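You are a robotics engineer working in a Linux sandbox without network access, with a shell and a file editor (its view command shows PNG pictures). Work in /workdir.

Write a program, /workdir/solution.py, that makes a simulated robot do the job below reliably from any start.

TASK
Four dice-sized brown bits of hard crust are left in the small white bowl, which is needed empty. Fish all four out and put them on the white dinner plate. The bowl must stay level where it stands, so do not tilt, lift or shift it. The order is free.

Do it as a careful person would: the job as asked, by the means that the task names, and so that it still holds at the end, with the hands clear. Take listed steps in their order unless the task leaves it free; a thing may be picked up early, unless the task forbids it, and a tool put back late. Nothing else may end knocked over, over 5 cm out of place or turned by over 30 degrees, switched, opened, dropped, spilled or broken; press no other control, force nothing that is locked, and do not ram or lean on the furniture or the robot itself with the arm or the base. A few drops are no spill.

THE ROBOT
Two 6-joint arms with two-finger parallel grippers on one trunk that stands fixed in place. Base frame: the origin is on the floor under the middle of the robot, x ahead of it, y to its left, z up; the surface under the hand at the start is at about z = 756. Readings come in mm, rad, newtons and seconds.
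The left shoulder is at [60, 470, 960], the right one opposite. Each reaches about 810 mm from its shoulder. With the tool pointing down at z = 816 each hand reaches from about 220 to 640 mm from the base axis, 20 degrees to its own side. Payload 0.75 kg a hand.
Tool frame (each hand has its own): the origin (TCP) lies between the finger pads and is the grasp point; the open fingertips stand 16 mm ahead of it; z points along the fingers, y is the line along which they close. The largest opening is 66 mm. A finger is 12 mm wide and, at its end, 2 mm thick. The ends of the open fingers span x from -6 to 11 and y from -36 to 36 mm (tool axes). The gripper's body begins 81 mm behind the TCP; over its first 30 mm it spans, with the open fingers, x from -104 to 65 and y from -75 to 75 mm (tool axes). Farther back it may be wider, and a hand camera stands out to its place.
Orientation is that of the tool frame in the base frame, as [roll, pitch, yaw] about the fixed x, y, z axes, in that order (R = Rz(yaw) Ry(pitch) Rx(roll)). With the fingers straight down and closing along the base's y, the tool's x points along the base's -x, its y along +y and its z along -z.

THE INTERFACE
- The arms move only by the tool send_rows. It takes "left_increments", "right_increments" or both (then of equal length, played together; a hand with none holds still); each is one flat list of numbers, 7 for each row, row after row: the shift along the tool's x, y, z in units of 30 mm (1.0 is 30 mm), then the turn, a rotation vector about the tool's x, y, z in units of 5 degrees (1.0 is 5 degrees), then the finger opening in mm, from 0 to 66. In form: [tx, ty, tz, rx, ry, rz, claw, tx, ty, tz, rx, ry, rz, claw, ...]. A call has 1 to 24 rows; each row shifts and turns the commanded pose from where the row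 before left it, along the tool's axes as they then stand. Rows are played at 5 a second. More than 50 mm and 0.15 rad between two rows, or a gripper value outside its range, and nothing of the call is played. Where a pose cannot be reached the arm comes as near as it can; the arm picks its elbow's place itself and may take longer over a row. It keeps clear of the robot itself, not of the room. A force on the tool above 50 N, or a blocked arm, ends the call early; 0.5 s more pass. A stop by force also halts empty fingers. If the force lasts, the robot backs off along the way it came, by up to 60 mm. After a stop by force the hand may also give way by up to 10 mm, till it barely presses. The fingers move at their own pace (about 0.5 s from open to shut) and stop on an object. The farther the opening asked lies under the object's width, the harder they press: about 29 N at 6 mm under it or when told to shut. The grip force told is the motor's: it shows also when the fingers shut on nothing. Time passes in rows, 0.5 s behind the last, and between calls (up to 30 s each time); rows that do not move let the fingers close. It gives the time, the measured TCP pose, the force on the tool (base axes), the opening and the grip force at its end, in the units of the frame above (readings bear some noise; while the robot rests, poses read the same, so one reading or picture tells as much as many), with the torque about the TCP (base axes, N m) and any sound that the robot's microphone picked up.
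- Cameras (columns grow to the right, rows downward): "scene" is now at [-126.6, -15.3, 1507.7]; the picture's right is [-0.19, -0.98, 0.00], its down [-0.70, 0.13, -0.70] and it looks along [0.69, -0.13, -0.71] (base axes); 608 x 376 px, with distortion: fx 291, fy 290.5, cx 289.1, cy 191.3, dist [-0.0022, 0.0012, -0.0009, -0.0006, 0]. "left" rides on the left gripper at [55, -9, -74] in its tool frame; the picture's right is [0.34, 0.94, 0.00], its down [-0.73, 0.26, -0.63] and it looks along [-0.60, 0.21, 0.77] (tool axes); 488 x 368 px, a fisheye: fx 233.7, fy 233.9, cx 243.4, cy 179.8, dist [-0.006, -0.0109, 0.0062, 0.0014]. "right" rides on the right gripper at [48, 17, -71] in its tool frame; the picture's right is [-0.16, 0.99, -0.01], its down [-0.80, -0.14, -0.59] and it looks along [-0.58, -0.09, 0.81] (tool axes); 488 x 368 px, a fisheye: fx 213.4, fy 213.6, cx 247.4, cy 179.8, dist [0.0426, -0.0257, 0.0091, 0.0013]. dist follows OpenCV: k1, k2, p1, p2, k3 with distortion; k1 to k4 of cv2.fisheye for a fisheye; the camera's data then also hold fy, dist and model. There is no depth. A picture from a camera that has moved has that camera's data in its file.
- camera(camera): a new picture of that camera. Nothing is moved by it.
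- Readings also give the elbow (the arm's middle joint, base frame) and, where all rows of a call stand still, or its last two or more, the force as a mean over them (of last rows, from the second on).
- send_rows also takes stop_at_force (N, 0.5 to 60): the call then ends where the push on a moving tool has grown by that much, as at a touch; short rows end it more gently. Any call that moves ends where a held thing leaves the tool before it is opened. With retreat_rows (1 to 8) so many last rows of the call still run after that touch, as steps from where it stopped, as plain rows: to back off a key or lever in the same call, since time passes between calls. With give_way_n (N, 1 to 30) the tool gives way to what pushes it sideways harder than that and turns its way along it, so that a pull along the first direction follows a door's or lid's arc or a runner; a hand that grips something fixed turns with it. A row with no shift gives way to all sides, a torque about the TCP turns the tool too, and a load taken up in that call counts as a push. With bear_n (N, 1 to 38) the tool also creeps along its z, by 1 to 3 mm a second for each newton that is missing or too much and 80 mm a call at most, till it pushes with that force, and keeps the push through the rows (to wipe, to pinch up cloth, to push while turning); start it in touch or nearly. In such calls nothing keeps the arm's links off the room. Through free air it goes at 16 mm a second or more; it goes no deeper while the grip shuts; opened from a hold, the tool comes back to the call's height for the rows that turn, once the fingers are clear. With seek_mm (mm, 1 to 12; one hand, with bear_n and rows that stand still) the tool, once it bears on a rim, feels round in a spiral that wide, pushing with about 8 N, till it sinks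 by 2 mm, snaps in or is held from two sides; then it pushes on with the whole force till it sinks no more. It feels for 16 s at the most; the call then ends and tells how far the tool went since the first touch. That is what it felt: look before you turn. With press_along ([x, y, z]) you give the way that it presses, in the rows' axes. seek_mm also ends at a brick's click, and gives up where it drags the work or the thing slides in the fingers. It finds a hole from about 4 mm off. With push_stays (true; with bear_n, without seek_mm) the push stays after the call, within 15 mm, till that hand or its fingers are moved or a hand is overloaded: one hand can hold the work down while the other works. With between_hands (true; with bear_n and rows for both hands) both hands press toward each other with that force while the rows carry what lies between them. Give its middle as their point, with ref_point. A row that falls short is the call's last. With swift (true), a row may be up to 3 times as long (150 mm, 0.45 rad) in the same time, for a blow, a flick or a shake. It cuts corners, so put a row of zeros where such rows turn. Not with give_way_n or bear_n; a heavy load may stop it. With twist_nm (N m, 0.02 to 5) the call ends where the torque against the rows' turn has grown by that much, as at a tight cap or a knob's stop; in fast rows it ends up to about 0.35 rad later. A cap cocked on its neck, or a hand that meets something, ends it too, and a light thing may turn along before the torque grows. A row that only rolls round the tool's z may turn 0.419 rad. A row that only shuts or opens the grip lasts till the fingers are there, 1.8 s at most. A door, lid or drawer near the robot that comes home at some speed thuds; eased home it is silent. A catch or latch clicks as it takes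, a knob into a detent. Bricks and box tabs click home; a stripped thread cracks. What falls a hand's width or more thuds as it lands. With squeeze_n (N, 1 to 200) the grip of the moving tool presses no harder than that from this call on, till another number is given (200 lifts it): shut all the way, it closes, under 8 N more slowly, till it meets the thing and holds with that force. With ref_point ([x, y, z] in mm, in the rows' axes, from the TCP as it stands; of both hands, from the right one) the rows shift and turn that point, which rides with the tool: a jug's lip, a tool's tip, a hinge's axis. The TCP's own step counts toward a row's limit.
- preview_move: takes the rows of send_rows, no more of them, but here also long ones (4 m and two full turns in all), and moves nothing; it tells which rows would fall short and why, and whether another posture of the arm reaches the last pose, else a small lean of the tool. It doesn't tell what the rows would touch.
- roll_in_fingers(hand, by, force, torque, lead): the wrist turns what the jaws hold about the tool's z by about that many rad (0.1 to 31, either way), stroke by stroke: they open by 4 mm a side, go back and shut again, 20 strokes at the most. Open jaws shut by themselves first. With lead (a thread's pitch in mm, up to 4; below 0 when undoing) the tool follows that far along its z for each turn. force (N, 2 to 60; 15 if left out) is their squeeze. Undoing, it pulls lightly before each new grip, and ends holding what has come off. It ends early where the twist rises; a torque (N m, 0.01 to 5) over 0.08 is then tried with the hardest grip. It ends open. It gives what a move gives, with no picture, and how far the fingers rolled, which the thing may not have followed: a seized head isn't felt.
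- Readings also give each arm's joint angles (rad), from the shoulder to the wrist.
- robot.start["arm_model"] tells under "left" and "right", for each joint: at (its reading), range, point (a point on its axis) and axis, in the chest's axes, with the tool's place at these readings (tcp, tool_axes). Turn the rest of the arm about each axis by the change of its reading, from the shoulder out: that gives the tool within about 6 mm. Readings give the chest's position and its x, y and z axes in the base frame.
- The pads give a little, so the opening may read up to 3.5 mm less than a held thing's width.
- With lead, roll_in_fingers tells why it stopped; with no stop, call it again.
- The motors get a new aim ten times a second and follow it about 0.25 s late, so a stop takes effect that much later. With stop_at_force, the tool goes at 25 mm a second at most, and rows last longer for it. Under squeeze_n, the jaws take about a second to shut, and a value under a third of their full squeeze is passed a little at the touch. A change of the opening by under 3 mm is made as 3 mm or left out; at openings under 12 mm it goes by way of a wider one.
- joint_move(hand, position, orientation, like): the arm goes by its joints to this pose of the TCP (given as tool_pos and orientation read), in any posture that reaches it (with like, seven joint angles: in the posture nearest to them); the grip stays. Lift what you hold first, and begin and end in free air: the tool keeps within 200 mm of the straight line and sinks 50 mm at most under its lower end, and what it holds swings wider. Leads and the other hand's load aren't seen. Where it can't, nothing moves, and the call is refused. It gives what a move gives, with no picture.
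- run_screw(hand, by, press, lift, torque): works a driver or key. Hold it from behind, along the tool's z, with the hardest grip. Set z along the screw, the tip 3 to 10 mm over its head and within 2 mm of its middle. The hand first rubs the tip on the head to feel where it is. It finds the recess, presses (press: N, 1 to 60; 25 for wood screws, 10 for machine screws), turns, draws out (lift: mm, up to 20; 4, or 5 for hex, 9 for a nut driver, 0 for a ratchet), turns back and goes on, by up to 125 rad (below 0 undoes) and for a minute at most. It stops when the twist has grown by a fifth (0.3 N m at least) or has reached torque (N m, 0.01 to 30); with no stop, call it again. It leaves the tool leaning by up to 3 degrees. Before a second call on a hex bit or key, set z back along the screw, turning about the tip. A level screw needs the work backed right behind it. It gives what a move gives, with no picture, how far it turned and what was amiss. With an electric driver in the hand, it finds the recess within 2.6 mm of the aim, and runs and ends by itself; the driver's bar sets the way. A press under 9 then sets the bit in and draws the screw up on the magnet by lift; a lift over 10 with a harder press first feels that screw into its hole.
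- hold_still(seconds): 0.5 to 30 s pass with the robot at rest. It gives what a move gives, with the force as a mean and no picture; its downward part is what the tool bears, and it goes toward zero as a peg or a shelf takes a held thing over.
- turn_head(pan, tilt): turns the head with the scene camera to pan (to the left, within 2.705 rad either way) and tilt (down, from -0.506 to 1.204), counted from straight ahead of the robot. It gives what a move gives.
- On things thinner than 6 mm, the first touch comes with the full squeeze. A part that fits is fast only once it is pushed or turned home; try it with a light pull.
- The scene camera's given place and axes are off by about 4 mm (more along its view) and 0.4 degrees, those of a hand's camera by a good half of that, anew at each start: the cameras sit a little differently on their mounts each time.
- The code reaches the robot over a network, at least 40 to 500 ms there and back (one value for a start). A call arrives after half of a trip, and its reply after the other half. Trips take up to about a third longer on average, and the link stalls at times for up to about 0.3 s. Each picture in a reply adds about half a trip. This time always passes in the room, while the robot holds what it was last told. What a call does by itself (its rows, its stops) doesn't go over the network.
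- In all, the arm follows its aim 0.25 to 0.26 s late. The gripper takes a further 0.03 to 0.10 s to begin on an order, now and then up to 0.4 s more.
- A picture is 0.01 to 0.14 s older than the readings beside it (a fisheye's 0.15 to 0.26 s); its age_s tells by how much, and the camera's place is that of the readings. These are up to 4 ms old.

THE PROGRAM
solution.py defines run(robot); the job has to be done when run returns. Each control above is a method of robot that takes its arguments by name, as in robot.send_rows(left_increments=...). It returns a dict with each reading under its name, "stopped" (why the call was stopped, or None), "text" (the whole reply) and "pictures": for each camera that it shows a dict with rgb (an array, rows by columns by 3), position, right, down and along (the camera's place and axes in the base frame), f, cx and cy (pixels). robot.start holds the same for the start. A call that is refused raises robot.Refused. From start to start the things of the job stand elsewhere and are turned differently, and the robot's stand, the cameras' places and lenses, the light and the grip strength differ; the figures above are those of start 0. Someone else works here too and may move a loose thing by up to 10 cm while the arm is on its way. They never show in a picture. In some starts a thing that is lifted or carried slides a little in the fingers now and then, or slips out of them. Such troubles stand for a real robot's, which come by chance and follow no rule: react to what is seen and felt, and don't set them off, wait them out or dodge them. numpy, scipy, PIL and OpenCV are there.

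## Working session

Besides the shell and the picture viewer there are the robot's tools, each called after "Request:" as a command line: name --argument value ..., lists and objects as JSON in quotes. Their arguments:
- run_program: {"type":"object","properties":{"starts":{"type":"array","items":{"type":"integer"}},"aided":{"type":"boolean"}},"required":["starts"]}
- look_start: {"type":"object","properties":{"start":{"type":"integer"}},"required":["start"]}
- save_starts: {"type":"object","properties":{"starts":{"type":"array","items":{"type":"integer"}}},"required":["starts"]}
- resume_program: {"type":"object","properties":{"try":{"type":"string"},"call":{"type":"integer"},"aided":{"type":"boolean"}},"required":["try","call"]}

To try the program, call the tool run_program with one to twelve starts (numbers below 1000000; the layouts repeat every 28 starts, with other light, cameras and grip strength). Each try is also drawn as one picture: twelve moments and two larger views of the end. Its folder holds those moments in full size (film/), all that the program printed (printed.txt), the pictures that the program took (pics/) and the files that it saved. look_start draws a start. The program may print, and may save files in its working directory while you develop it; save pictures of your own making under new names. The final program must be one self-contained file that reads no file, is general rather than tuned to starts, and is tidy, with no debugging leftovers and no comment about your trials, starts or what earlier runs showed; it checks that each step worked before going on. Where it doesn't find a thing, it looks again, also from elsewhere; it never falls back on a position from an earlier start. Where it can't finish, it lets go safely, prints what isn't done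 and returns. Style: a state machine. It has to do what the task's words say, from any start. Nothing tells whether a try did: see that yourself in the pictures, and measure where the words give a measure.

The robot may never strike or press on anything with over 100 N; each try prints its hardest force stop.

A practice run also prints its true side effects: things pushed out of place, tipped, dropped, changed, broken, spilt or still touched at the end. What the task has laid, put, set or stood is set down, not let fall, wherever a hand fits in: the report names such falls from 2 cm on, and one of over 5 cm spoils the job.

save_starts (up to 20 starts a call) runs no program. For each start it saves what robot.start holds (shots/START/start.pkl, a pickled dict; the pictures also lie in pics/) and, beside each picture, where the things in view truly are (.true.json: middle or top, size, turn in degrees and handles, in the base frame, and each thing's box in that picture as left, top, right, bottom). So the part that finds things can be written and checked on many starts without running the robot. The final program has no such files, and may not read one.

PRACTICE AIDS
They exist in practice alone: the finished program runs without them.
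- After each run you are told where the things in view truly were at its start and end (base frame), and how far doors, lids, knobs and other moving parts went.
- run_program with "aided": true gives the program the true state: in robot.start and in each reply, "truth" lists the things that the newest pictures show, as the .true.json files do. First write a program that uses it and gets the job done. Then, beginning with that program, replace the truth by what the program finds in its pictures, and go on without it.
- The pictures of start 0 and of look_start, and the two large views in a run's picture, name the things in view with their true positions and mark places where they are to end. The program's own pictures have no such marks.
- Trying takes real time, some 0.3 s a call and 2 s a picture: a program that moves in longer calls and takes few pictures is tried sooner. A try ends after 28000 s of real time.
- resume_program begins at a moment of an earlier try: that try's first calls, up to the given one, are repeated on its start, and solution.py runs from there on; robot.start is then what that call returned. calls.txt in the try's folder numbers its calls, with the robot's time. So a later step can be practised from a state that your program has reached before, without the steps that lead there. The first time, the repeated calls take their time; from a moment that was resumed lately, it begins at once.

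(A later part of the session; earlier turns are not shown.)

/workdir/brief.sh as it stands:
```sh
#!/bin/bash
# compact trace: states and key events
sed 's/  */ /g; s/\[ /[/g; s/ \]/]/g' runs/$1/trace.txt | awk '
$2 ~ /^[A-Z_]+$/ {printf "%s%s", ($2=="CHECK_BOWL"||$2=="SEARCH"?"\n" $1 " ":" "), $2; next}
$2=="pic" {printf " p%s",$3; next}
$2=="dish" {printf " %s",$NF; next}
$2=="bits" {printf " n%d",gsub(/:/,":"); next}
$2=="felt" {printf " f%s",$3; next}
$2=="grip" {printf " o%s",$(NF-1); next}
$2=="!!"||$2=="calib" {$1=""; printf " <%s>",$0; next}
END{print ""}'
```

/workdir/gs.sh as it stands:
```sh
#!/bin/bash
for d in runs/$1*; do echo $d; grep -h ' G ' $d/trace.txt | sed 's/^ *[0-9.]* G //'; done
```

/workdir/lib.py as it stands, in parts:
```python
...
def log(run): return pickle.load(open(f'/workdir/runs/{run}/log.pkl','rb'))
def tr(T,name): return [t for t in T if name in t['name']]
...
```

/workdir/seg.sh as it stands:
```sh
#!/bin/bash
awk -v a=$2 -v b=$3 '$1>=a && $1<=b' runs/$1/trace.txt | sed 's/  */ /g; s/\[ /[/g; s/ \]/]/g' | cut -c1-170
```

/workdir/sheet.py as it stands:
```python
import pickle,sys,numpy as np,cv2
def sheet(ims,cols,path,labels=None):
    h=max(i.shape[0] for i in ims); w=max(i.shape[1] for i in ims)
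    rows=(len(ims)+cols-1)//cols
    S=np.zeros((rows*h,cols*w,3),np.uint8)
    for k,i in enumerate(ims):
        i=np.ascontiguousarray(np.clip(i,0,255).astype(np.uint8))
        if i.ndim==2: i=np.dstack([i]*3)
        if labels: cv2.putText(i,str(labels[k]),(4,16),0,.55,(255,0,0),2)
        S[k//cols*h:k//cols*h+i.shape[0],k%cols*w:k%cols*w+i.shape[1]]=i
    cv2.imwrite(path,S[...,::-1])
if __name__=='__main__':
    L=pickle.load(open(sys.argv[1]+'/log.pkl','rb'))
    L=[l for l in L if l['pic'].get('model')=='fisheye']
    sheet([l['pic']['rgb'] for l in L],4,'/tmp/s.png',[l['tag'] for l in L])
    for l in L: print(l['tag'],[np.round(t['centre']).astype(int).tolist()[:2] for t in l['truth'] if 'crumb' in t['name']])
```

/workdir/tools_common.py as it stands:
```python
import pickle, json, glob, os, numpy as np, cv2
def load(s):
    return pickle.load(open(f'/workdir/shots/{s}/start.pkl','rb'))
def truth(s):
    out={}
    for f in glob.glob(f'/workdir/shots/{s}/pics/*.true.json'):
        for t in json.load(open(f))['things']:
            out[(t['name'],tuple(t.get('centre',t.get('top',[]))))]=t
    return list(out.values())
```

Request:
run_program --starts '[5,8,12,13]' --aided true

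```text
start 5: the program ran to its end; ended at 321 s after 303 calls; force stops 0; side effects: none; picture: runs/025_start5/film.png
truly, at the start (base frame, mm): crumb of crust middle [358.0, 138.0, 777.0], turned -3.0 degrees; dinner plate middle [560.0, 187.0, 781.0], turned 101.0 degrees; crumb of crust middle [358.0, 189.0, 777.0], turned -95.0 degrees; crumb of crust middle [322.0, 128.0, 777.0], turned 169.0 degrees; crumb of crust middle [315.0, 175.0, 778.0], turned 51.0 degrees; small bowl middle [345.0, 154.0, 799.0], turned 92.0 degrees; badge press lever middle [569.0, -2.0, 886.0], turned to -0.0 degrees (shut 0.0, open 21.0); blank coaster middle [359.0, 298.0, 772.0], turned 52.0 degrees; crumpled paper middle [289.0, 440.0, 792.0], turned 102.0 degrees; nail polish cap middle [539.0, -209.0, 826.0], turned -90.0 degrees; eraser middle [395.0, 391.0, 775.0], turned -80.0 degrees; badge blank middle [557.0, -129.0, 774.0], turned -72.0 degrees; badge press middle [612.0, 0.0, 839.0], turned -87.0 degrees; nail polish bottle middle [539.0, -209.0, 793.0], turned -90.0 degrees; whiteboard eraser middle [410.0, 501.0, 784.0], turned -100.0 degrees; gel polish cap middle [594.0, -218.0, 826.0], turned -90.0 degrees
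truly, at the end (base frame, mm): crumb of crust middle [538.0, 186.0, 779.0], turned 18.0 degrees; dinner plate middle [566.0, 182.0, 781.0], turned 103.0 degrees; crumb of crust middle [552.0, 160.0, 779.0], turned -57.0 degrees; crumb of crust middle [591.0, 174.0, 779.0], turned -148.0 degrees; crumb of crust middle [569.0, 202.0, 779.0], turned 28.0 degrees; small bowl middle [346.0, 156.0, 799.0], turned 93.0 degrees; badge press lever middle [569.0, -2.0, 886.0], turned to -0.0 degrees (shut 0.0, open 21.0); heat press start button middle [720.0, 167.0, 786.0], slid to -0.0 (shut 0.0, open 2.0); badge press middle [612.0, 0.0, 839.0], turned -87.0 degrees; gold bangle middle [651.0, 342.0, 774.0], turned -90.0 degrees; glue stick cap middle [570.0, 442.0, 846.0], turned -90.0 degrees; blank coaster middle [359.0, 298.0, 772.0], turned 52.0 degrees; glue stick middle [570.0, 442.0, 807.0], turned -90.0 degrees; heat press platen middle [825.0, 213.0, 828.0], turned to -0.0 degrees (shut 0.0, open 80.0); eraser middle [395.0, 391.0, 775.0], turned -80.0 degrees; heat press middle [823.0, 213.0, 799.0], turned -90.0 degrees
truly, parts that move: badge press lever turns from 0 (shut) to 21 (open) degrees: -0 at the start, -0 to -0 on the way, -0 at the end; label maker q key slides from 0 (shut) to 2 (open) mm: -0 at the start, -0 to -0 on the way, -0 at the end; desk top drawer slides from 0 (shut) to 447 (open) mm: 0 at the start, 0 to 0 on the way, 0 at the end; heat press start button slides from 0 (shut) to 2 (open) mm: -0 at the start, -0 to -0 on the way, -0 at the end; label maker z key slides from 0 (shut) to 2 (open) mm: -0 at the start, -0 to -0 on the way, -0 at the end; label maker a key slides from 0 (shut) to 2 (open) mm: -0 at the start, -0 to -0 on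 the way, -0 at the end; heat press platen turns from 0 (shut) to 80 (open) degrees: -0 at the start, -0 to -0 on the way, -0 at the end; label maker x key slides from 0 (shut) to 2 (open) mm: -0 at the start, -0 to -0 on the way, -0 at the end
LOCA1 APPR7 RAKE3 GRAS4 SET_4 bowl 2

start 8: the program ran to its end; ended at 407 s after 383 calls; force stops 0; side effects: none; picture: runs/025_start8/film.png
truly, at the start (base frame, mm): crumb of crust middle [473.0, 100.0, 776.0], turned 91.0 degrees; dinner plate middle [670.0, 146.0, 780.0], turned 15.0 degrees; crumb of crust middle [477.0, 141.0, 776.0], turned 147.0 degrees; crumb of crust middle [445.0, 109.0, 776.0], turned -98.0 degrees; crumb of crust middle [429.0, 150.0, 776.0], turned -144.0 degrees; small bowl middle [454.0, 127.0, 797.0], turned 83.0 degrees; blank coaster middle [478.0, 318.0, 771.0], turned 98.0 degrees; crumpled paper middle [463.0, 464.0, 790.0], turned 117.0 degrees; badge press lever middle [657.0, -44.0, 885.0], turned to -0.0 degrees (shut 0.0, open 21.0); eraser middle [549.0, 379.0, 773.0], turned -66.0 degrees; nail polish cap middle [600.0, -222.0, 824.0], turned -97.0 degrees; badge blank middle [584.0, -151.0, 772.0], turned -53.0 degrees; crumpled paper middle [454.0, 550.0, 790.0], turned 83.0 degrees; nail polish bottle middle [600.0, -222.0, 791.0], turned -97.0 degrees; whiteboard eraser middle [558.0, 497.0, 783.0], turned -107.0 degrees; top coat cap middle [617.0, -285.0, 825.0], turned -97.0 degrees
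truly, at the end (base frame, mm): crumb of crust middle [679.0, 169.0, 778.0], turned 69.0 degrees; dinner plate middle [659.0, 147.0, 780.0], turned 14.0 degrees; crumb of crust middle [643.0, 117.0, 778.0], turned 142.0 degrees; crumb of crust middle [639.0, 161.0, 778.0], turned -83.0 degrees; crumb of crust middle [682.0, 124.0, 778.0], turned -130.0 degrees; small bowl middle [461.0, 122.0, 797.0], turned 82.0 degrees; badge press lever middle [657.0, -44.0, 885.0], turned to -0.0 degrees (shut 0.0, open 21.0); blank coaster middle [478.0, 318.0, 771.0], turned 98.0 degrees; heat press start button middle [826.0, 129.0, 785.0], slid to -0.0 (shut 0.0, open 2.0); badge press middle [699.0, -41.0, 838.0], turned -86.0 degrees; eraser middle [549.0, 379.0, 773.0], turned -66.0 degrees; gold bangle middle [778.0, 310.0, 772.0], turned -97.0 degrees; glue stick cap middle [710.0, 419.0, 844.0], turned -97.0 degrees; glue stick middle [710.0, 419.0, 805.0], turned -97.0 degrees; heat press platen middle [935.0, 161.0, 827.0], turned to -0.0 degrees (shut 0.0, open 80.0); silver ring middle [834.0, -28.0, 772.0], turned -97.0 degrees
truly, parts that move: badge press lever turns from 0 (shut) to 21 (open) degrees: -0 at the start, -0 to -0 on the way, -0 at the end; label maker delete button slides from 0 (shut) to 2 (open) mm: -0 at the start, -0 to -0 on the way, -0 at the end; desk top drawer slides from 0 (shut) to 447 (open) mm: 0 at the start, 0 to 0 on the way, 0 at the end; heat press start button slides from 0 (shut) to 2 (open) mm: -0 at the start, -0 to -0 on the way, -0 at the end; label maker z key slides from 0 (shut) to 2 (open) mm: -0 at the start, -0 to -0 on the way, -0 at the end; label maker x key slides from 0 (shut) to 2 (open) mm: -0 at the start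, -0 to -0 on the way, -0 at the end; heat press platen turns from 0 (shut) to 80 (open) degrees: -0 at the start, -0 to -0 on the way, -0 at the end
LIFT was interrupted: stopped in row 1 (left hand): the held thing left the tool; the commanded pose is now the measured one
LIFT was interrupted: stopped in row 2 (left hand): the held thing left the tool; the commanded pose is now the measured one
LOCA1 APPR11 RAKE5 GRAS6 SET_4 bowl 9

start 12: the program ran to its end; ended at 364 s after 342 calls; force stops 1, the hardest at 50 N; side effects: none; picture: runs/025_start12/film.png
truly, at the start (base frame, mm): crumb of crust middle [336.0, -244.0, 766.0], turned -10.0 degrees; dinner plate middle [539.0, -367.0, 770.0], turned 126.0 degrees; crumb of crust middle [352.0, -213.0, 767.0], turned -122.0 degrees; crumb of crust middle [293.0, -215.0, 767.0], turned 4.0 degrees; crumb of crust middle [323.0, -185.0, 767.0], turned -97.0 degrees; small bowl middle [330.0, -221.0, 789.0], turned 46.0 degrees; badge press lever middle [404.0, -475.0, 875.0], turned to -0.0 degrees (shut 0.0, open 21.0); nail polish cap middle [200.0, -535.0, 815.0], turned -107.0 degrees; badge blank middle [288.0, -475.0, 763.0], turned -156.0 degrees; nail polish bottle middle [200.0, -535.0, 781.0], turned -107.0 degrees; badge blank middle [297.0, -544.0, 763.0], turned 178.0 degrees; gel polish cap middle [263.0, -602.0, 815.0], turned -139.0 degrees; badge press middle [432.0, -508.0, 828.0], turned -139.0 degrees; top coat cap middle [205.0, -613.0, 815.0], turned -139.0 degrees; gel polish bottle middle [263.0, -602.0, 781.0], turned -139.0 degrees; blank coaster middle [516.0, -143.0, 761.0], turned -5.0 degrees
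truly, at the end (base frame, mm): crumb of crust middle [534.0, -345.0, 768.0], turned -39.0 degrees; dinner plate middle [540.0, -367.0, 770.0], turned 126.0 degrees; crumb of crust middle [564.0, -367.0, 769.0], turned -166.0 degrees; crumb of crust middle [542.0, -391.0, 768.0], turned -5.0 degrees; crumb of crust middle [511.0, -368.0, 768.0], turned -2.0 degrees; small bowl middle [331.0, -218.0, 789.0], turned 47.0 degrees; badge press lever middle [404.0, -475.0, 875.0], turned to -0.0 degrees (shut 0.0, open 21.0); heat press start button middle [637.0, -446.0, 775.0], slid to -0.0 (shut 0.0, open 2.0); badge press middle [432.0, -508.0, 828.0], turned -139.0 degrees; heat press platen middle [740.0, -495.0, 817.0], turned to -0.0 degrees (shut 0.0, open 80.0); gold bangle middle [724.0, -279.0, 763.0], turned -139.0 degrees; silver ring middle [538.0, -568.0, 762.0], turned -139.0 degrees; heat press middle [739.0, -494.0, 788.0], turned -139.0 degrees; blank coaster middle [516.0, -143.0, 761.0], turned -5.0 degrees; glue stick cap middle [747.0, -153.0, 835.0], turned -139.0 degrees; glue stick middle [747.0, -153.0, 796.0], turned -139.0 degrees
truly, parts that move: badge press lever turns from 0 (shut) to 21 (open) degrees: -0 at the start, -0 to -0 on the way, -0 at the end; music keyboard top c key slides from 0 (shut) to 6 (open) mm: -0 at the start, -0 to -0 on the way, -0 at the end; record player record player speed dial turns from 0 (shut) to 120 (open) degrees: 0 at the start, 0 to 0 on the way, 0 at the end; music keyboard high b key slides from 0 (shut) to 6 (open) mm: -0 at the start, -0 to -0 on the way, -0 at the end; music keyboard high a key slides from 0 (shut) to 6 (open) mm: -0 at the start, -0 to -0 on the way, -0 at the end; music keyboard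 high a sharp key slides from 0 (shut) to 6 (open) mm: -0 at the start, -0 to -0 on the way, -0 at the end; desk top drawer slides from 0 (shut) to 447 (open) mm: 57.8 at the start, 57.8 to 57.8 on the way, 57.8 at the end; heat press start button slides from 0 (shut) to 2 (open) mm: -0 at the start, -0 to -0 on the way, -0 at the end
LIFT was interrupted: stopped in row 1 (right hand): the force on the tool passed its limit at 50 N (the readings are from after the stop); the commanded pose is now the measured one
LOCA1 APPR7 RAKE2 GRAS5 SET_4 bowl 3

start 13: the program ran to its end; ended at 406 s after 364 calls; force stops 0; side effects: none; picture: runs/025_start13/film.png
truly, at the start (base frame, mm): 
truly, at the end (base frame, mm): 
truly, parts that move: label maker z key slides from 0 (shut) to 2 (open) mm: -0 at the start, -0 to -0 on the way, -0 at the end; label maker x key slides from 0 (shut) to 2 (open) mm: -0 at the start, -0 to -0 on the way, -0 at the end; label maker c key slides from 0 (shut) to 2 (open) mm: -0 at the start, -0 to -0 on the way, -0 at the end; label maker v key slides from 0 (shut) to 2 (open) mm: -0 at the start, -0 to -0 on the way, -0 at the end; label maker a key slides from 0 (shut) to 2 (open) mm: -0 at the start, -0 to -0 on the way, -0 at the end; label maker b key slides from 0 (shut) to 2 (open) mm: -0 at the start, -0 to -0 on the way, -0 at the end; badge press lever turns from 0 (shut) to 21 (open) degrees: -0 at the start, -0 to -0 on the way, -0 at the end; heat press start button slides from 0 (shut) to 2 (open) mm: -0 at the start, -0 to -0 on the way, -0 at the end
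CARRY was interrupted: out of reach
LOCA1 APPR9 RAKE5 GRAS4 SET_4 bowl 26
```

```bash
cd /workdir && ./gs.sh 025
```

```text
runs/025_start12
27s l0,14 w14/0 R9 c17x11 a22 r25 $0 f-2 e-0,-1(1) ^+2.2(1) z+5.1 F-7 r11 =0.0 raked B3
54s l-11,0 w12/25 R5 c21x13 a-15 r22 $1 f-2 e-0,0 ^+1.2(1) >+1.6 o14.0 v-0.3 >-0.0 o11.8 g2 t3(1) ^+5.3 o10.6 g11 =10.6 ok B1
115s l0,0 w10/23 R9 c17x11 a-18 r9 $0 f-1 e1,0 ^+1.9(1) >+1.9 o12.9 v+0.1 >-0.0 o9.8 g6(1) ^+2.8 o9.8 g6(1) =9.5 ok B2
178s l17,0 w13/26 R6 c22x12 a-16 r38 $1 f+2 e1,1 ^+1.7 >+2.4 o14.0 v-3.2 >+0.1 o10.4 g5(1) ^+4.3 o10.4 g5 =10.4 ok B1
240s l20,0 w13/26 R7 c18x12 a10 r37 $2 f-2 e1,-1 ^+1.3(1) >+1.8 o14.0 v-0.2(1) >+0.1 o10.9 g2(2) =5.6 FAIL B2
277s l6,-20 w17/0 R3 c18x12 a76 r39 $5 f-2 e-1,0(1) ^+1.6(1) z+7.1 F-10 r14 =0.0 raked B0
307s l0,0 w12/25 R10 c18x12 a-2 r16 $0 f-2 e0,1(1) ^+2.8 >+3.9 o13.7 v-0.1 >-0.0 o10.6 g5(1) ^+3.3 o8.7 g16(1) =8.7 ok B1
runs/025_start13
27s l0,-14 w19/0 R10 c18x12 a41 r25 $0 f+9 e2,3(6) ^+1.1(3) z+0.3 F-8 r6(5) =0.0 raked B4
50s l0,0 w12/25 R18 c18x12 a-19 r8 $0 f+11 e-0,3(5) ^+3.7(2) >+3.5 o13.3 v-0.3(2) >-0.0 o9.4 g12(2) ^+3.8 o9.4 g12 =9.4 ok B3
108s l-3,14 w18/0 R8 c17x12 a-56 r29 $0 f+7 e1,1(2) ^+1.0 z+1.8 F-6 r17(10) =0.0 raked B12
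127s l-3,9 w17/0 R12 c17x12 a-54 r19 $0 f+6 e-0,0 ^+4.0 z+5.2 F-5 r10 =0.0 raked B0
150s l0,0 w12/25 R15 c17x12 a-6 r11 $0 f+6 e1,0(1) ^+3.6 >+2.1 o12.9 v-0.3 >+0.1 o9.4 g13 ^+5.7 o7.0 g28(1) =7.0 ok B2
202s l0,-14 w13/0 R8 c21x12 a5 r34 $0 f+3 e0,-0(2) ^+2.3(1) z+8.4 F-6 r25 =0.0 raked B2
226s l3,14 w14/0 R8 c20x12 a-21 r35 $0 f+2 e0,-1 ^+1.9(1) z+7.5 F-5 r22(9) =0.0(1) raked B8
249s l9,0 w11/24 R4 c20x12 a-2 r27 $0 f+2 e-0,1(3) ^+3.0 >+3.0 o13.3 v-0.2(1) >-0.1 o10.8 g5(1) ^+4.8 o10.8 g6 =11.2 ok B4
316s l-6,3 w13/23 R6 c21x12 a-25 r27 $2 f+1 e2,0(4) ^+1.9 >+2.0 o14.3 v-0.2 >-0.1 o10.8 g3(1) ^+2.5 o9.8 g13(1) =9.8 ok B4
runs/025_start5
29s l0,-14 w14/0 R11 c17x11 a45 r20 $0 f+3 e0,-0(1) ^+0.9(2) z+4.2 F-9 r9 =0.0 raked B4
56s l0,0 w10/23 R12 c17x11 a-15 r9 $0 f+3 e1,-0(1) ^+3.2 >+3.3 o12.5 v+0.0 >-0.1 o10.4 g5(1) ^+4.9 o10.4 g4(1) =10.4 ok B1
116s l0,23 w12/0 R5 c18x12 a2 r37 $1 f+1 e-1,-0(1) ^+0.7 z+6.6 F-5 r13 =0.0 raked B1
139s l0,0 w11/24 R6 c18x12 a-2 r14 $0 f+1 e-0,-1 ^+2.6(1) >+2.6 o13.5 v-0.2 >+0.0 o11.2 g2(1) ^+2.7 o9.6 g11(1) =9.6 ok B1
197s l0,23 w18/0 R5 c24x13 a-27 r39 $4 f+2 e0,-1 ^+0.8 z+4.7 F-8 r4 =0.0 raked B0
219s l0,0 w12/25 R14 c24x13 a-7 r3 $0 f+1 e-2,-0(1) ^+2.8(2) >+3.0 o13.3 v+0.1 >-0.1 o11.7 g4 ^+3.8 o11.4 g4(1) =11.4 ok B2
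272s l14,3 w14/24 R5 c21x12 a8 r27 $3 f+1 e0,0(1) ^+2.3(1) >+2.1 o15.3 v-0.2 >-0.1 o10.7 g6(2) ^+3.0 o10.7 g6 =10.7 ok B2
runs/025_start8
25s l-3,14 w23/0 R7 c24x13 a77 r20 $0 f+3 e2,-1(2) ^+0.9(1) z+2.1 F-7 r9(1) =0.0 raked B2
48s l3,-20 w19/0 R6 c20x12 a-42 r29 $1 f+5 e1,1(2) ^+1.8 z+7.4 F-7 r16(1) =0.0 raked B1
68s l-3,0 w18/31 R8 c24x13 a27 r9 $5 f+4 e0,0(1) ^+1.0(1) >+2.1 o19.0 v-0.5 >-0.0 o11.7 g5(4) ^+4.0 o11.4 g5 =11.4 ok B5
118s l-3,-3 w14/24 R5 c20x12 a-7 r17 $2 f+2 e1,-0(1) ^+2.7(1) >+2.5 o14.8 v-0.5 >-0.2 o9.6 g24(1) ^+2.5 o10.4 g6 =10.4 ok B1
170s l0,23 w13/0 R8 c18x12 a-52 r34 $0 f+1 e-1,1(1) ^+1.3(1) z+5.7 F-7 r14(1) =0.0 raked B0
193s l0,0 w10/23 R5 c18x12 a-18 r15 $0 f+1 e0,0 ^+1.6 >+1.5 o13.0 v-0.3(1) >-0.1 o9.6 g11 t3 ^+4.7 o9.4 g11(1) =9.4 ok B0
252s l0,-23 w14/0 R6 c19x13 a16 r34 $0 f+4 e0,-0 ^+3.1 z+6.3 F-6 r34 =0.0 raked B0
273s l0,-23 w14/0 R5 c19x13 a16 r35 $7 f+0 e-0,0 ^+1.4 z+4.4 F-6 r11(2) =0.0 raked B2
296s l0,0 w12/25 R9 c19x13 a4 r12 $0 f+0 e-1,-1(1) ^+3.5 >+3.1 o13.8 v+0.2 >-0.1 o11.7 g4 =3.9(6) FAIL B7
326s l6,0 w14/27 R5 c19x13 a-8 r17 $7 f+0 e1,-1(1) ^+2.6(1) >+2.0 o16.1 v-0.1 >+0.0 o11.7 g4 ^+2.7 o9.9 g1 =3.1(1) FAIL B1
359s l6,0 w18/31 R6 c19x13 a-79 r19 $9 f+2 e1,0 ^+2.6 >+3.0 o19.0 v-1.6 >+0.0 o17.4 g5 ^+3.0 o17.2 g5 =17.2 ok B0
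```

```bash
cd /workdir && ./brief.sh 025_start13 | head -1 | cut -c1-600; f(){ ./seg.sh $1 $2 $3 | sed 's/\.0,/,/g; s/\.0\]/]/g; s/, /,/g; s/(.*) //; s/ o [0-9. ]*$//' | grep -v ' bits\| pic\| G ' | cut -c6-110; echo; }; f 025_start13 50 66; f 025_start13 317 326; python - <<'E'
from lib import *
D=log('025_start13'); L=D['log']; print(D['start']['head pan, tilt'],[ (t['centre'],t['size'],t['foot_top_z']) for t in tr(L[5]['truth'],'small bowl')+tr(L[6]['truth'],'plate')][:2],L[6]['h'])
sheet([D['start']['pictures']['scene']['rgb'],L[4]['pic']['rgb'],L[5]['pic']['rgb']],3,'/tmp/s.png',['']*3)
E
```

```text
 LOCATE p0 q0.86 q0.70 SURVEY p1 o0.0 p2 p3 q1.00 o65.5 p4 p5 q1.00 q0.49 q1.00 q0.69 q1.00 q0.82 q1.00 q0.87 q1.00 q0.87 < calib True [-1.6 -1.2 2.7 5.4 -3.5 0.] [-0.4 1. -0.5] [391. 23.6] R 77.0 rim 814.0 floor 756.6>
 move [389.4 17.7 782.6] h-161 l[0. 0.] err [0.3 0.6 0.4] F [4.5,-5.5,5.3]
 DESCEND
 move [390.5 17.2 765.6] h-161 l[0. 0.] err [-0.9 0.7 2.] F [-8.1,14.8,7.3]
 g [389.6 17.7 767.6] [-12.5,20.8,7.6] [[386,17]]
 g [390. 17.1 767.4] [-12.4,19.6,10] [[387,17]]
 g [390.7 15.7 767.4] [-10.5,14.1,10.1] [[388,15]]
 g [391. 15.4 767.5] [-3.7,7.2,10.3] [[388,15]]
 g [391.9 14.4 767.6] [-2.9,7.4,13.9] [[389,14]]
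 felt 11.0
 g [391.2 14.8 767.3] [0.7,0.6,-1.8] [[388,14]]
 g [391.2 14.8 767.3] [-0.6,2.8,-1.6] [[388,14]]
 g [391.3 14.5 767.2] [15.3,-22,-1.8] [[388,14]]
 g [391.3 14.5 767.2] [11.6,-15.3,-3.5] [[388,14]]
 g [390.6 15.4 767.2] [0.8,1.3,-5.5] [[387,15]]
 g [389.7 16. 767.5] [-2.7,4.8,-7.5] [[387,15]]
 g [390.6 14.5 768.2] [17.7,-23.8,-5.1] [[387,15]]
 g [390. 15.5 767.8] [2.6,-2.4,-7] [[387,15]]
 g [390. 15.7 768.4] [4.2,-6.7,-7.1] [[387,15]]
 g [390.3 13.4 771.3] [15,-20.3,-4.3] [[387,15]]
 g [391.9 18. 771.1] [-2.5,3.6,-2.4] [[387,15]]
 grip [391.7 17.8 771.2] [9.8,-14.2,-0.5] [[387,15]]
 g [392.1 18.3 771.3] [-0.7,0.8,4.8] [[387,15]]

2 move [392.2 -22.8 776.] h-42 l[-5.7 2.9] err [0.8 -0.4 0.8] F [2.9,-6.1,5.5]
0 g [392.9 -23.2 776.1] [-7.8,11.4,2.6] [[396,-1]]
8 g [392.9 -22.5 775.8] [2.9,-6,4.8] [[396,-1]]
6 g [390.7 -19.7 769.3] [-13,20,2.5] [[396,-1]]
5 g [392. -21.1 767.9] [-14.1,20.7,4.9] [[397,-2]]
3 g [392.9 -22.2 768.2] [-9.9,14.5,5] [[397,-2]]
0 g [394.1 -23.9 768.1] [5,-7.5,7.1] [[398,-4]]
0 felt 1.1
9 g [393.4 -24.6 767.8] [12.6,-17.1,-5.8] [[398,-5]]
7 g [393.4 -24.5 767.8] [15.5,-23.3,-4.9] [[398,-5]]
5 g [393. -23.9 767.8] [0,0,-6.7] [[398,-4]]
2 g [392.5 -23.4 768.2] [-4,6.3,-7.1] [[398,-4]]
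0 g [393.9 -24.9 770.] [15.5,-22.2,-6.3] [[398,-4]]

[0.197, 0.867] [([607.0, 152.0, 778.0], [179.0, 177.0, 25.0], [765.0, 790.0])] left
```

View /tmp/s.png

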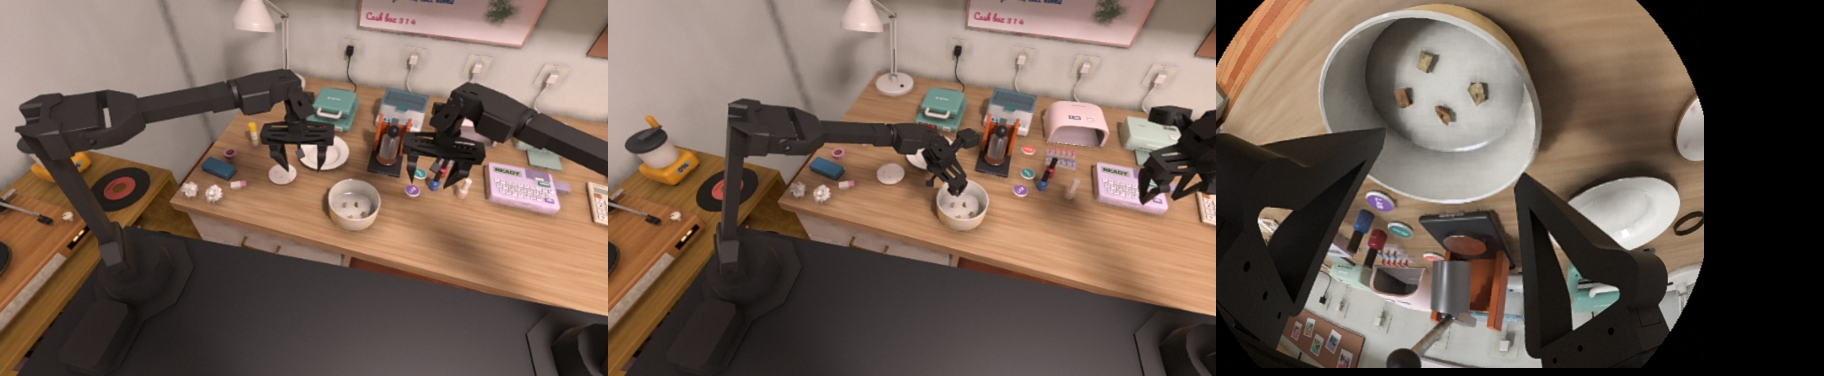

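```bash
cd /workdir && wc -l src/*.py dev.py && cat src/a_head.py src/b_geometry.py
```

```text
   56 src/a_head.py
  114 src/b_geometry.py
  219 src/c_vision.py
  299 src/d_arm.py
  157 src/e_plan.py
  371 src/f_job.py
  107 dev.py
 1323 total
"""Fish four bits of crust out of a small bowl and set them down on a dinner plate.

The scene camera finds the two dishes; the hand camera then measures the bowl and
guides the fingertips to each bit. Floors are found by touch. Lengths are in mm and
angles in rad throughout.
"""
from collections import Counter
from dataclasses import dataclass, replace
from enum import Enum, auto
from functools import cache, cached_property

import cv2
import numpy as np
from scipy import ndimage
from scipy.optimize import least_squares
from scipy.spatial.transform import Rotation

# The robot.
JOINTS = [0, 1, 3, 4, 5, 6]
SHOULDER, ELBOW, WRIST = 1, 2, [3, 4]
JITTER = np.array([2.0, 3.0, 5.0, 2.5, 3.5, 3.0]) / 1000
LEAST_ELBOW_BEND = 0.68
MOST_ROLL = 2.8
TIP = np.array([3.0, 0.0, 16.0])
WIDE_OPEN = 66.0
# The fingers overshoot an opening under NARROW. A hard grip would shoot a bit away, so it is
# pinched lightly, toward an opening that it cannot fit into.
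NARROW = 12.6
PINCH = 4.0
SQUEEZE = 4.0
# Sections of a finger: height over its tip, back edge, front edge, thickness.
FINGER = np.array([(0, -5, 5.5, 1.2), (45, -24, 15.5, 22.2), (52, -27, 22, 25.3), (58, -30, 25, 25.3),
                   (68, -30, 23, 25.3), (90, -30, 20, 25.3)])
# Half the outline of the hand's underside (camera, rail, bracket), from the fingertips in tool axes.
PALM = np.array([(64, 0, -80), (64, 30, -80), (22, 35, -95), (22, 75, -95), (-35, 75, -95),
                 (-42, 35, -97), (-48, 35, -112), (-120, 35, -112), (-120, 0, -112)])

# Rough sizes, which serve only to begin the search.
TABLE = 760.0
BOWL_RADIUS = 69.0
BOWL_SHAPE = 0.83
PLATE_RADIUS = 92.0
PLATE_HEIGHT = 24.0
CHINA = 6.5
LIP = 3.0
BITS = 4
BIT_HEIGHT = 8.0
BIT_AREA = 170.0
# The height allowed for bulky things that stand near the dishes, and how far they may overhang.
TALL = 260.0
OVERHANG = 58.0
DARK = 65

# Plans are weighed by a cost; an upright pinch across a bit with room all round costs nothing.
RAKE_COST = 5.5
MOST_COST = 150.0


# ---------------------------------------------------------------- geometry

def unit(angle):
    return np.stack([np.cos(angle), np.sin(angle)], -1)


def bearing(vector):
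    return np.arctan2(vector[..., 1], vector[..., 0])


def length(vector):
    return np.linalg.norm(vector, axis=-1)


def wrap(angle):
    return (angle + np.pi) % (2 * np.pi) - np.pi


def at_height(xy, z):
    xy = np.asarray(xy, float)
    return np.concatenate([xy, np.broadcast_to(z, xy.shape[:-1])[..., None]], -1)


def grid(centre, half, step):
    axis = np.arange(-half, half + step / 2, step)
    return np.stack(np.meshgrid(axis, axis), -1) + centre


def disc(centre, radius, step):
    points = grid(centre, step * (radius // step), step).reshape(-1, 2)
    return points[length(points - centre) <= radius]


def turn(vector):
    return Rotation.from_rotvec(vector).as_matrix()


def turn_vector(matrix):
    return Rotation.from_matrix(matrix).as_rotvec()


def leaning(lean):
    """The turn that tips the upright toward lean, by the angle that is its length."""
    return turn(np.cross([0, 0, 1], at_height(lean, 0)))


def pointing_down(heading, lean=(0.0, 0.0)):
    """Tool axes with the hand camera looking along heading and the wrist leant toward lean."""
    return leaning(lean) @ turn(np.multiply.outer(heading, [0, 0, 1])) @ np.diag([-1.0, 1.0, -1.0])


@dataclass
class Pose:
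    """Where the middle of the fingertips is, and the tool's axes; or a whole stack of both."""
    tip: np.ndarray
    axes: np.ndarray

    def __getitem__(self, index):
        return Pose(self.tip[index], self.axes[index])

    @property
    def xy(self):
        return self.tip[..., :2]

    @property
    def z(self):
        return self.tip[..., 2]

    @property
    def lean(self):
        up = -self.axes[:, 2]
        return unit(bearing(up)) * np.arctan2(length(up[:2]), up[2])

    @property
    def heading(self):
        return bearing(-leaning(-self.lean) @ self.axes[:, 0])

    def place(self, points):
        return self.tip[..., None, :] + points @ np.swapaxes(self.axes, -1, -2)

    def at(self, z):
        return Pose(at_height(self.xy, z), self.axes)

    def angle_to(self, other):
        return np.arccos(np.clip(((self.axes * other.axes).sum((-1, -2)) - 1) / 2, -1, 1))

    def toward(self, other, part):
        return Pose(self.tip + part * (other.tip - self.tip),
                    self.axes @ turn(part * turn_vector(self.axes.T @ other.axes)))


def finger_corners(opening, heights):
    """Corners of the fingers' sections in tool axes, by finger and height; the outer two come last."""
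    back, front, thick = (np.interp(heights, FINGER[:, 0], column) for column in FINGER.T[1:])
    one = np.stack([np.stack([x, opening / 2 + y, -heights], -1)
                    for y in (0 * thick, thick) for x in (back, front)], 1)
    return np.array([one * [1, -1, 1], one])


def fingertips(opening):
    return finger_corners(opening, np.zeros(1)).reshape(-1, 3)


def finger_edges(opening):
    return finger_corners(opening, np.r_[0:36:12, 36:72:5, 75.0])[:, :, 2:].reshape(-1, 3)


@cache
def palm_edges():
    half = np.concatenate([np.linspace(a, b, int(length(b - a) / 12) + 1, endpoint=False)
                           for a, b in zip(PALM, PALM[1:])])
    return np.concatenate([half, half * [1, -1, 1]])
```

```bash
cd /workdir && cat src/c_vision.py
```

```text
# ---------------------------------------------------------------- vision

class View:
    """One picture with its camera model."""

    def __init__(self, picture):
        rgb = np.asarray(picture["rgb"], np.float32)
        self.position = np.array(picture["position"], float)
        axes = np.array([picture["right"], picture["down"], picture["along"]], float).T
        self.axes = Rotation.from_matrix(axes).as_matrix()
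        self.focal = np.array([picture["f"], picture.get("fy", picture["f"])], float)
        self.middle = np.array([picture["cx"], picture["cy"]], float)
        self.dist = np.array(picture.get("dist", np.zeros(5)), float)
        self.fisheye = picture.get("model") == "fisheye"
        self.colour = np.log(cv2.GaussianBlur(rgb, (0, 0), 0.7) + 8)
        self.pale = self.colour @ np.float32([-0.5, -0.5, 1])
        self.light = rgb.max(2)
        self.hidden = np.float32(cv2.blur(self.light, (5, 5)) < 10)

    def project(self, points):
        x, y, z = np.moveaxis((points - self.position) @ self.axes, -1, 0)
        k = self.dist
        if self.fisheye:
            off = np.hypot(x, y) + 1e-9
            angle = np.arctan2(off, z)
            scale = angle * np.polyval([k[3], k[2], k[1], k[0], 1], angle ** 2) / off
            flat = [x * scale, y * scale]
        else:
            z = np.maximum(z, np.hypot(x, y) / 3 + 1e-9)
            x, y = x / z, y / z
            r2 = x * x + y * y
            scale = np.polyval([k[4], k[1], k[0], 1], r2)
            flat = [x * scale + 2 * k[2] * x * y + k[3] * (r2 + 2 * x * x),
                    y * scale + 2 * k[3] * x * y + k[2] * (r2 + 2 * y * y)]
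        return np.stack(flat, -1) * self.focal + self.middle

    def pixel_size(self, point):
        return length(point - self.position) / self.focal[0]

    def shows(self, pixels):
        return sample(self.hidden, pixels, 1.0) < 0.5


def sample(image, pixels, outside=None):
    mode = {"mode": "nearest"} if outside is None else {"mode": "constant", "cval": outside}
    return ndimage.map_coordinates(image, [pixels[..., 1], pixels[..., 0]], order=1, **mode)


def round_kernel(size):
    return cv2.getStructuringElement(cv2.MORPH_ELLIPSE, (int(size) | 1,) * 2)


def finger_mask(view, pose, opening):
    mask = np.zeros(view.light.shape, np.uint8)
    for sections in view.project(pose.place(finger_corners(opening, np.linspace(0, 90, 15)))):
        for pair in zip(sections, sections[1:]):
            cv2.fillConvexPoly(mask, cv2.convexHull(np.int32(np.concatenate(pair) * 16)), 1, shift=4)
    return np.float32(mask)


def finger_evidence(view, pose, opening, shifts):
    """How well the outline of the fingertips lies on dark-to-light edges, for each shift in pixels."""
    mask = cv2.GaussianBlur(finger_mask(view, pose, opening), (0, 0), 1.2)
    points = np.argwhere(np.abs(mask - 0.5) < 0.18)[:, ::-1]
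    points = points[length(points[:, None] - view.project(pose.place(fingertips(opening)))).min(1) < 16]
    inward = unit(bearing(np.stack([sample(slope, points) for slope in np.gradient(mask)[::-1]], -1)))
    inner, outer = (sample(view.colour.mean(2), shifts[:, None] + points + gap * inward) for gap in (1.7, -0.7))
    return np.tanh((outer - inner) / 0.5).mean(1)


@dataclass
class Dish:
    """A round white dish; wall is the height of its upright side as a part of the radius."""
    xy: np.ndarray
    radius: float
    rim: float
    floor: float
    wall: float
    quality: float = 0.0

    def holds(self, xy):
        return length(xy - self.xy) < self.radius

    def clearance(self, points, inside):
        """How far points are from the wall, for a hand that reaches inside or beside it."""
        out, over = length(points[..., :2] - self.xy), points[..., 2] - self.rim - LIP
        beside = np.where(inside, self.radius - CHINA + 0.04 * np.minimum(over, 0) - out, out - self.radius)
        return np.where(over > 0, np.hypot(np.maximum(beside, 0), over), beside).min(-1)


def outline(view, dish, xy, radius, count):
    """Directions, scales and heights of the dish's outline: its rim, or its foot where the wall shows."""
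    out = unit(np.linspace(0, 2 * np.pi, count, endpoint=False))
    beyond = (view.position[:2] - xy) @ out.T - radius
    drop = dish.wall * radius
    foot = beyond * drop > 0.03 * radius * (view.position[2] - dish.rim)
    return out, np.where(foot, 0.97, 1.0), np.where(foot, dish.rim - drop, dish.rim)


def outline_score(view, dish, centres, radius):
    out, scale, z = outline(view, dish, centres, radius, 32)
    inner, outer = (view.project(at_height(centres[:, None] + out * (radius * scale + gap)[..., None], z))
                    for gap in (-8, 8))
    seen = view.shows(inner) & view.shows(outer)
    white, light = sample(view.pale, inner), sample(view.light, inner)
    edge = white - sample(view.pale, outer) - 0.5 * np.abs(white - np.median(white, axis=1, keepdims=True))
    counts = seen & (light > 0.4 * np.median(view.light[view.light > DARK]))
    return (np.clip(edge / 0.12, -0.3, 1) * counts).sum(1) / np.maximum(seen.sum(1), 14)


def rim_edges(view, dish, reach):
    """Where white ends, on spokes across the outline; also how many spokes are in view."""
    out, scale, z = outline(view, dish, dish.xy, dish.radius, 120)
    pixel = view.pixel_size(at_height(dish.xy, dish.rim))
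    radii = dish.radius * scale[:, None] + np.arange(-reach - 3 * pixel, reach + 3 * pixel, pixel / 4)
    pixels = view.project(at_height(dish.xy + out[:, None] * radii[..., None], z[:, None]))
    fall = -16 * ndimage.gaussian_filter1d(sample(view.pale, pixels), 4, axis=1, order=1, mode="nearest")
    best = np.arange(len(out)), np.argmax(fall, axis=1)
    seen = ndimage.minimum_filter1d(view.shows(pixels), 17, axis=1)[best]
    good = seen & (fall[best] > 0.06) & (sample(view.light, pixels[:, 0]) > DARK)
    return (dish.xy + out * radii[best][:, None])[good], scale[good], seen.sum()


def fit_dish(view, dish, resize):
    pixel = view.pixel_size(at_height(dish.xy, dish.rim))
    for reach in (10, 6, 3):
        points, scale, seen = rim_edges(view, dish, reach)
        if len(points) < 16:
            return replace(dish, quality=0.0)
        fit = least_squares(lambda v: length(points - dish.xy - v[:2]) - (dish.radius + v[2:].sum()) * scale,
                            np.zeros(2 + resize), loss="cauchy", f_scale=max(pixel, reach / 4))
        quality = np.sum(np.abs(fit.fun) < 1.5 + pixel) / max(seen, 48)
        dish = replace(dish, xy=dish.xy + fit.x[:2], radius=dish.radius + fit.x[2:].sum(), quality=quality)
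    return dish


def find_dish(view, dish, centres, spread=0.0):
    """The best match for the dish round the given centres, its size free by the part spread; or None."""
    radii = np.unique(dish.radius * (1 + spread * np.array([-0.5, 0, 0.5])))
    scores = np.array([outline_score(view, dish, centres, radius) for radius in radii])
    score, size = scores.max(0), scores.argmax(0)
    found, merit = None, 0.0
    for _ in range(4):
        best = np.argmax(score)
        if score[best] < 0.25:
            break
        fit = fit_dish(view, replace(dish, xy=centres[best], radius=radii[size[best]]), spread > 0)
        if abs(fit.radius / dish.radius - 1) <= spread and fit.quality > 0.45 and fit.quality * score[best] > merit:
            found, merit = fit, fit.quality * score[best]
        score[length(centres - centres[best]) < dish.radius / 2] = 0
    return found


def has_moved(view, dish):
    points, _, seen = rim_edges(view, dish, 12)
    return seen > 12 and len(points) < 0.5 * seen


@dataclass
class Bit:
    """The points of a bit's footprint."""
    points: np.ndarray

    @cached_property
    def xy(self):
        return self.points.mean(0)

    @cached_property
    def direction(self):
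        _, (first, second), angle = cv2.minAreaRect(np.float32(self.points))
        box = np.radians(angle + 90 * (second > first))
        spread = bearing(np.linalg.eigh(np.cov(self.points.T))[1][:, 1])
        return bearing(unit(2 * box) + unit(2 * spread)) / 2

    def between_fingers(self, frame):
        """The middle and the width of the part that lies between fingers which close along frame[1]."""
        along, across = frame @ (self.points - self.xy).T
        across = across[np.abs(along) < 7]
        return self.xy + frame[1] * (across.max() + across.min()) / 2, np.ptp(across) + 1.2


def split_bits(mask, xy, step):
    """The patches of a mask; one that is too large for a single bit is cut across its length."""
    labels, count = ndimage.label(mask)
    bits = []
    for label in range(1, count + 1):
        patch = Bit(xy[labels == label])
        size = len(patch.points) * step ** 2 / BIT_AREA
        if 0.25 < size < BITS + 1:
            order = np.argsort(patch.points @ unit(patch.direction))
            bits += [Bit(part) for part in np.array_split(patch.points[order], max(int(size + 0.4), 1))]
    return bits


def find_bits(view, image, centre, radius, floor):
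    """Small patches that are low in the image; a footprint is what the outlines at two heights share."""
    step = 0.5
    xy = grid(centre, radius, step)
    low, high = (view.project(at_height(xy, floor + part * BIT_HEIGHT)) for part in (0.3, 0.7))
    level = np.maximum(sample(image, low), sample(image, high))
    seen = view.shows(low) & (length(xy - centre) < radius)
    smooth = np.float32(np.where(seen, ndimage.uniform_filter(level, 5), -9))
    depth = (cv2.morphologyEx(smooth, cv2.MORPH_CLOSE, round_kernel(24 / step)) - level) * seen
    peak = ndimage.maximum_filter(ndimage.uniform_filter(depth, 9), 17)
    mask = ndimage.binary_fill_holes((depth > 0.5 * peak) & (peak > 0.14))
    return split_bits(ndimage.binary_opening(mask, iterations=3), xy, step)


def bits_in(view, dish, floor):
    """Brown things on white china."""
    bits = find_bits(view, view.pale, dish.xy, dish.radius - 9, floor)
    return [bit for bit in bits if length(bit.xy - dish.xy) < dish.radius - 13]


def bits_on_table(view, centre, radius, table):
    """Small dark brown things with bare table all round them."""
    return find_bits(view, view.colour[..., :2].mean(2), centre, radius, table)
```

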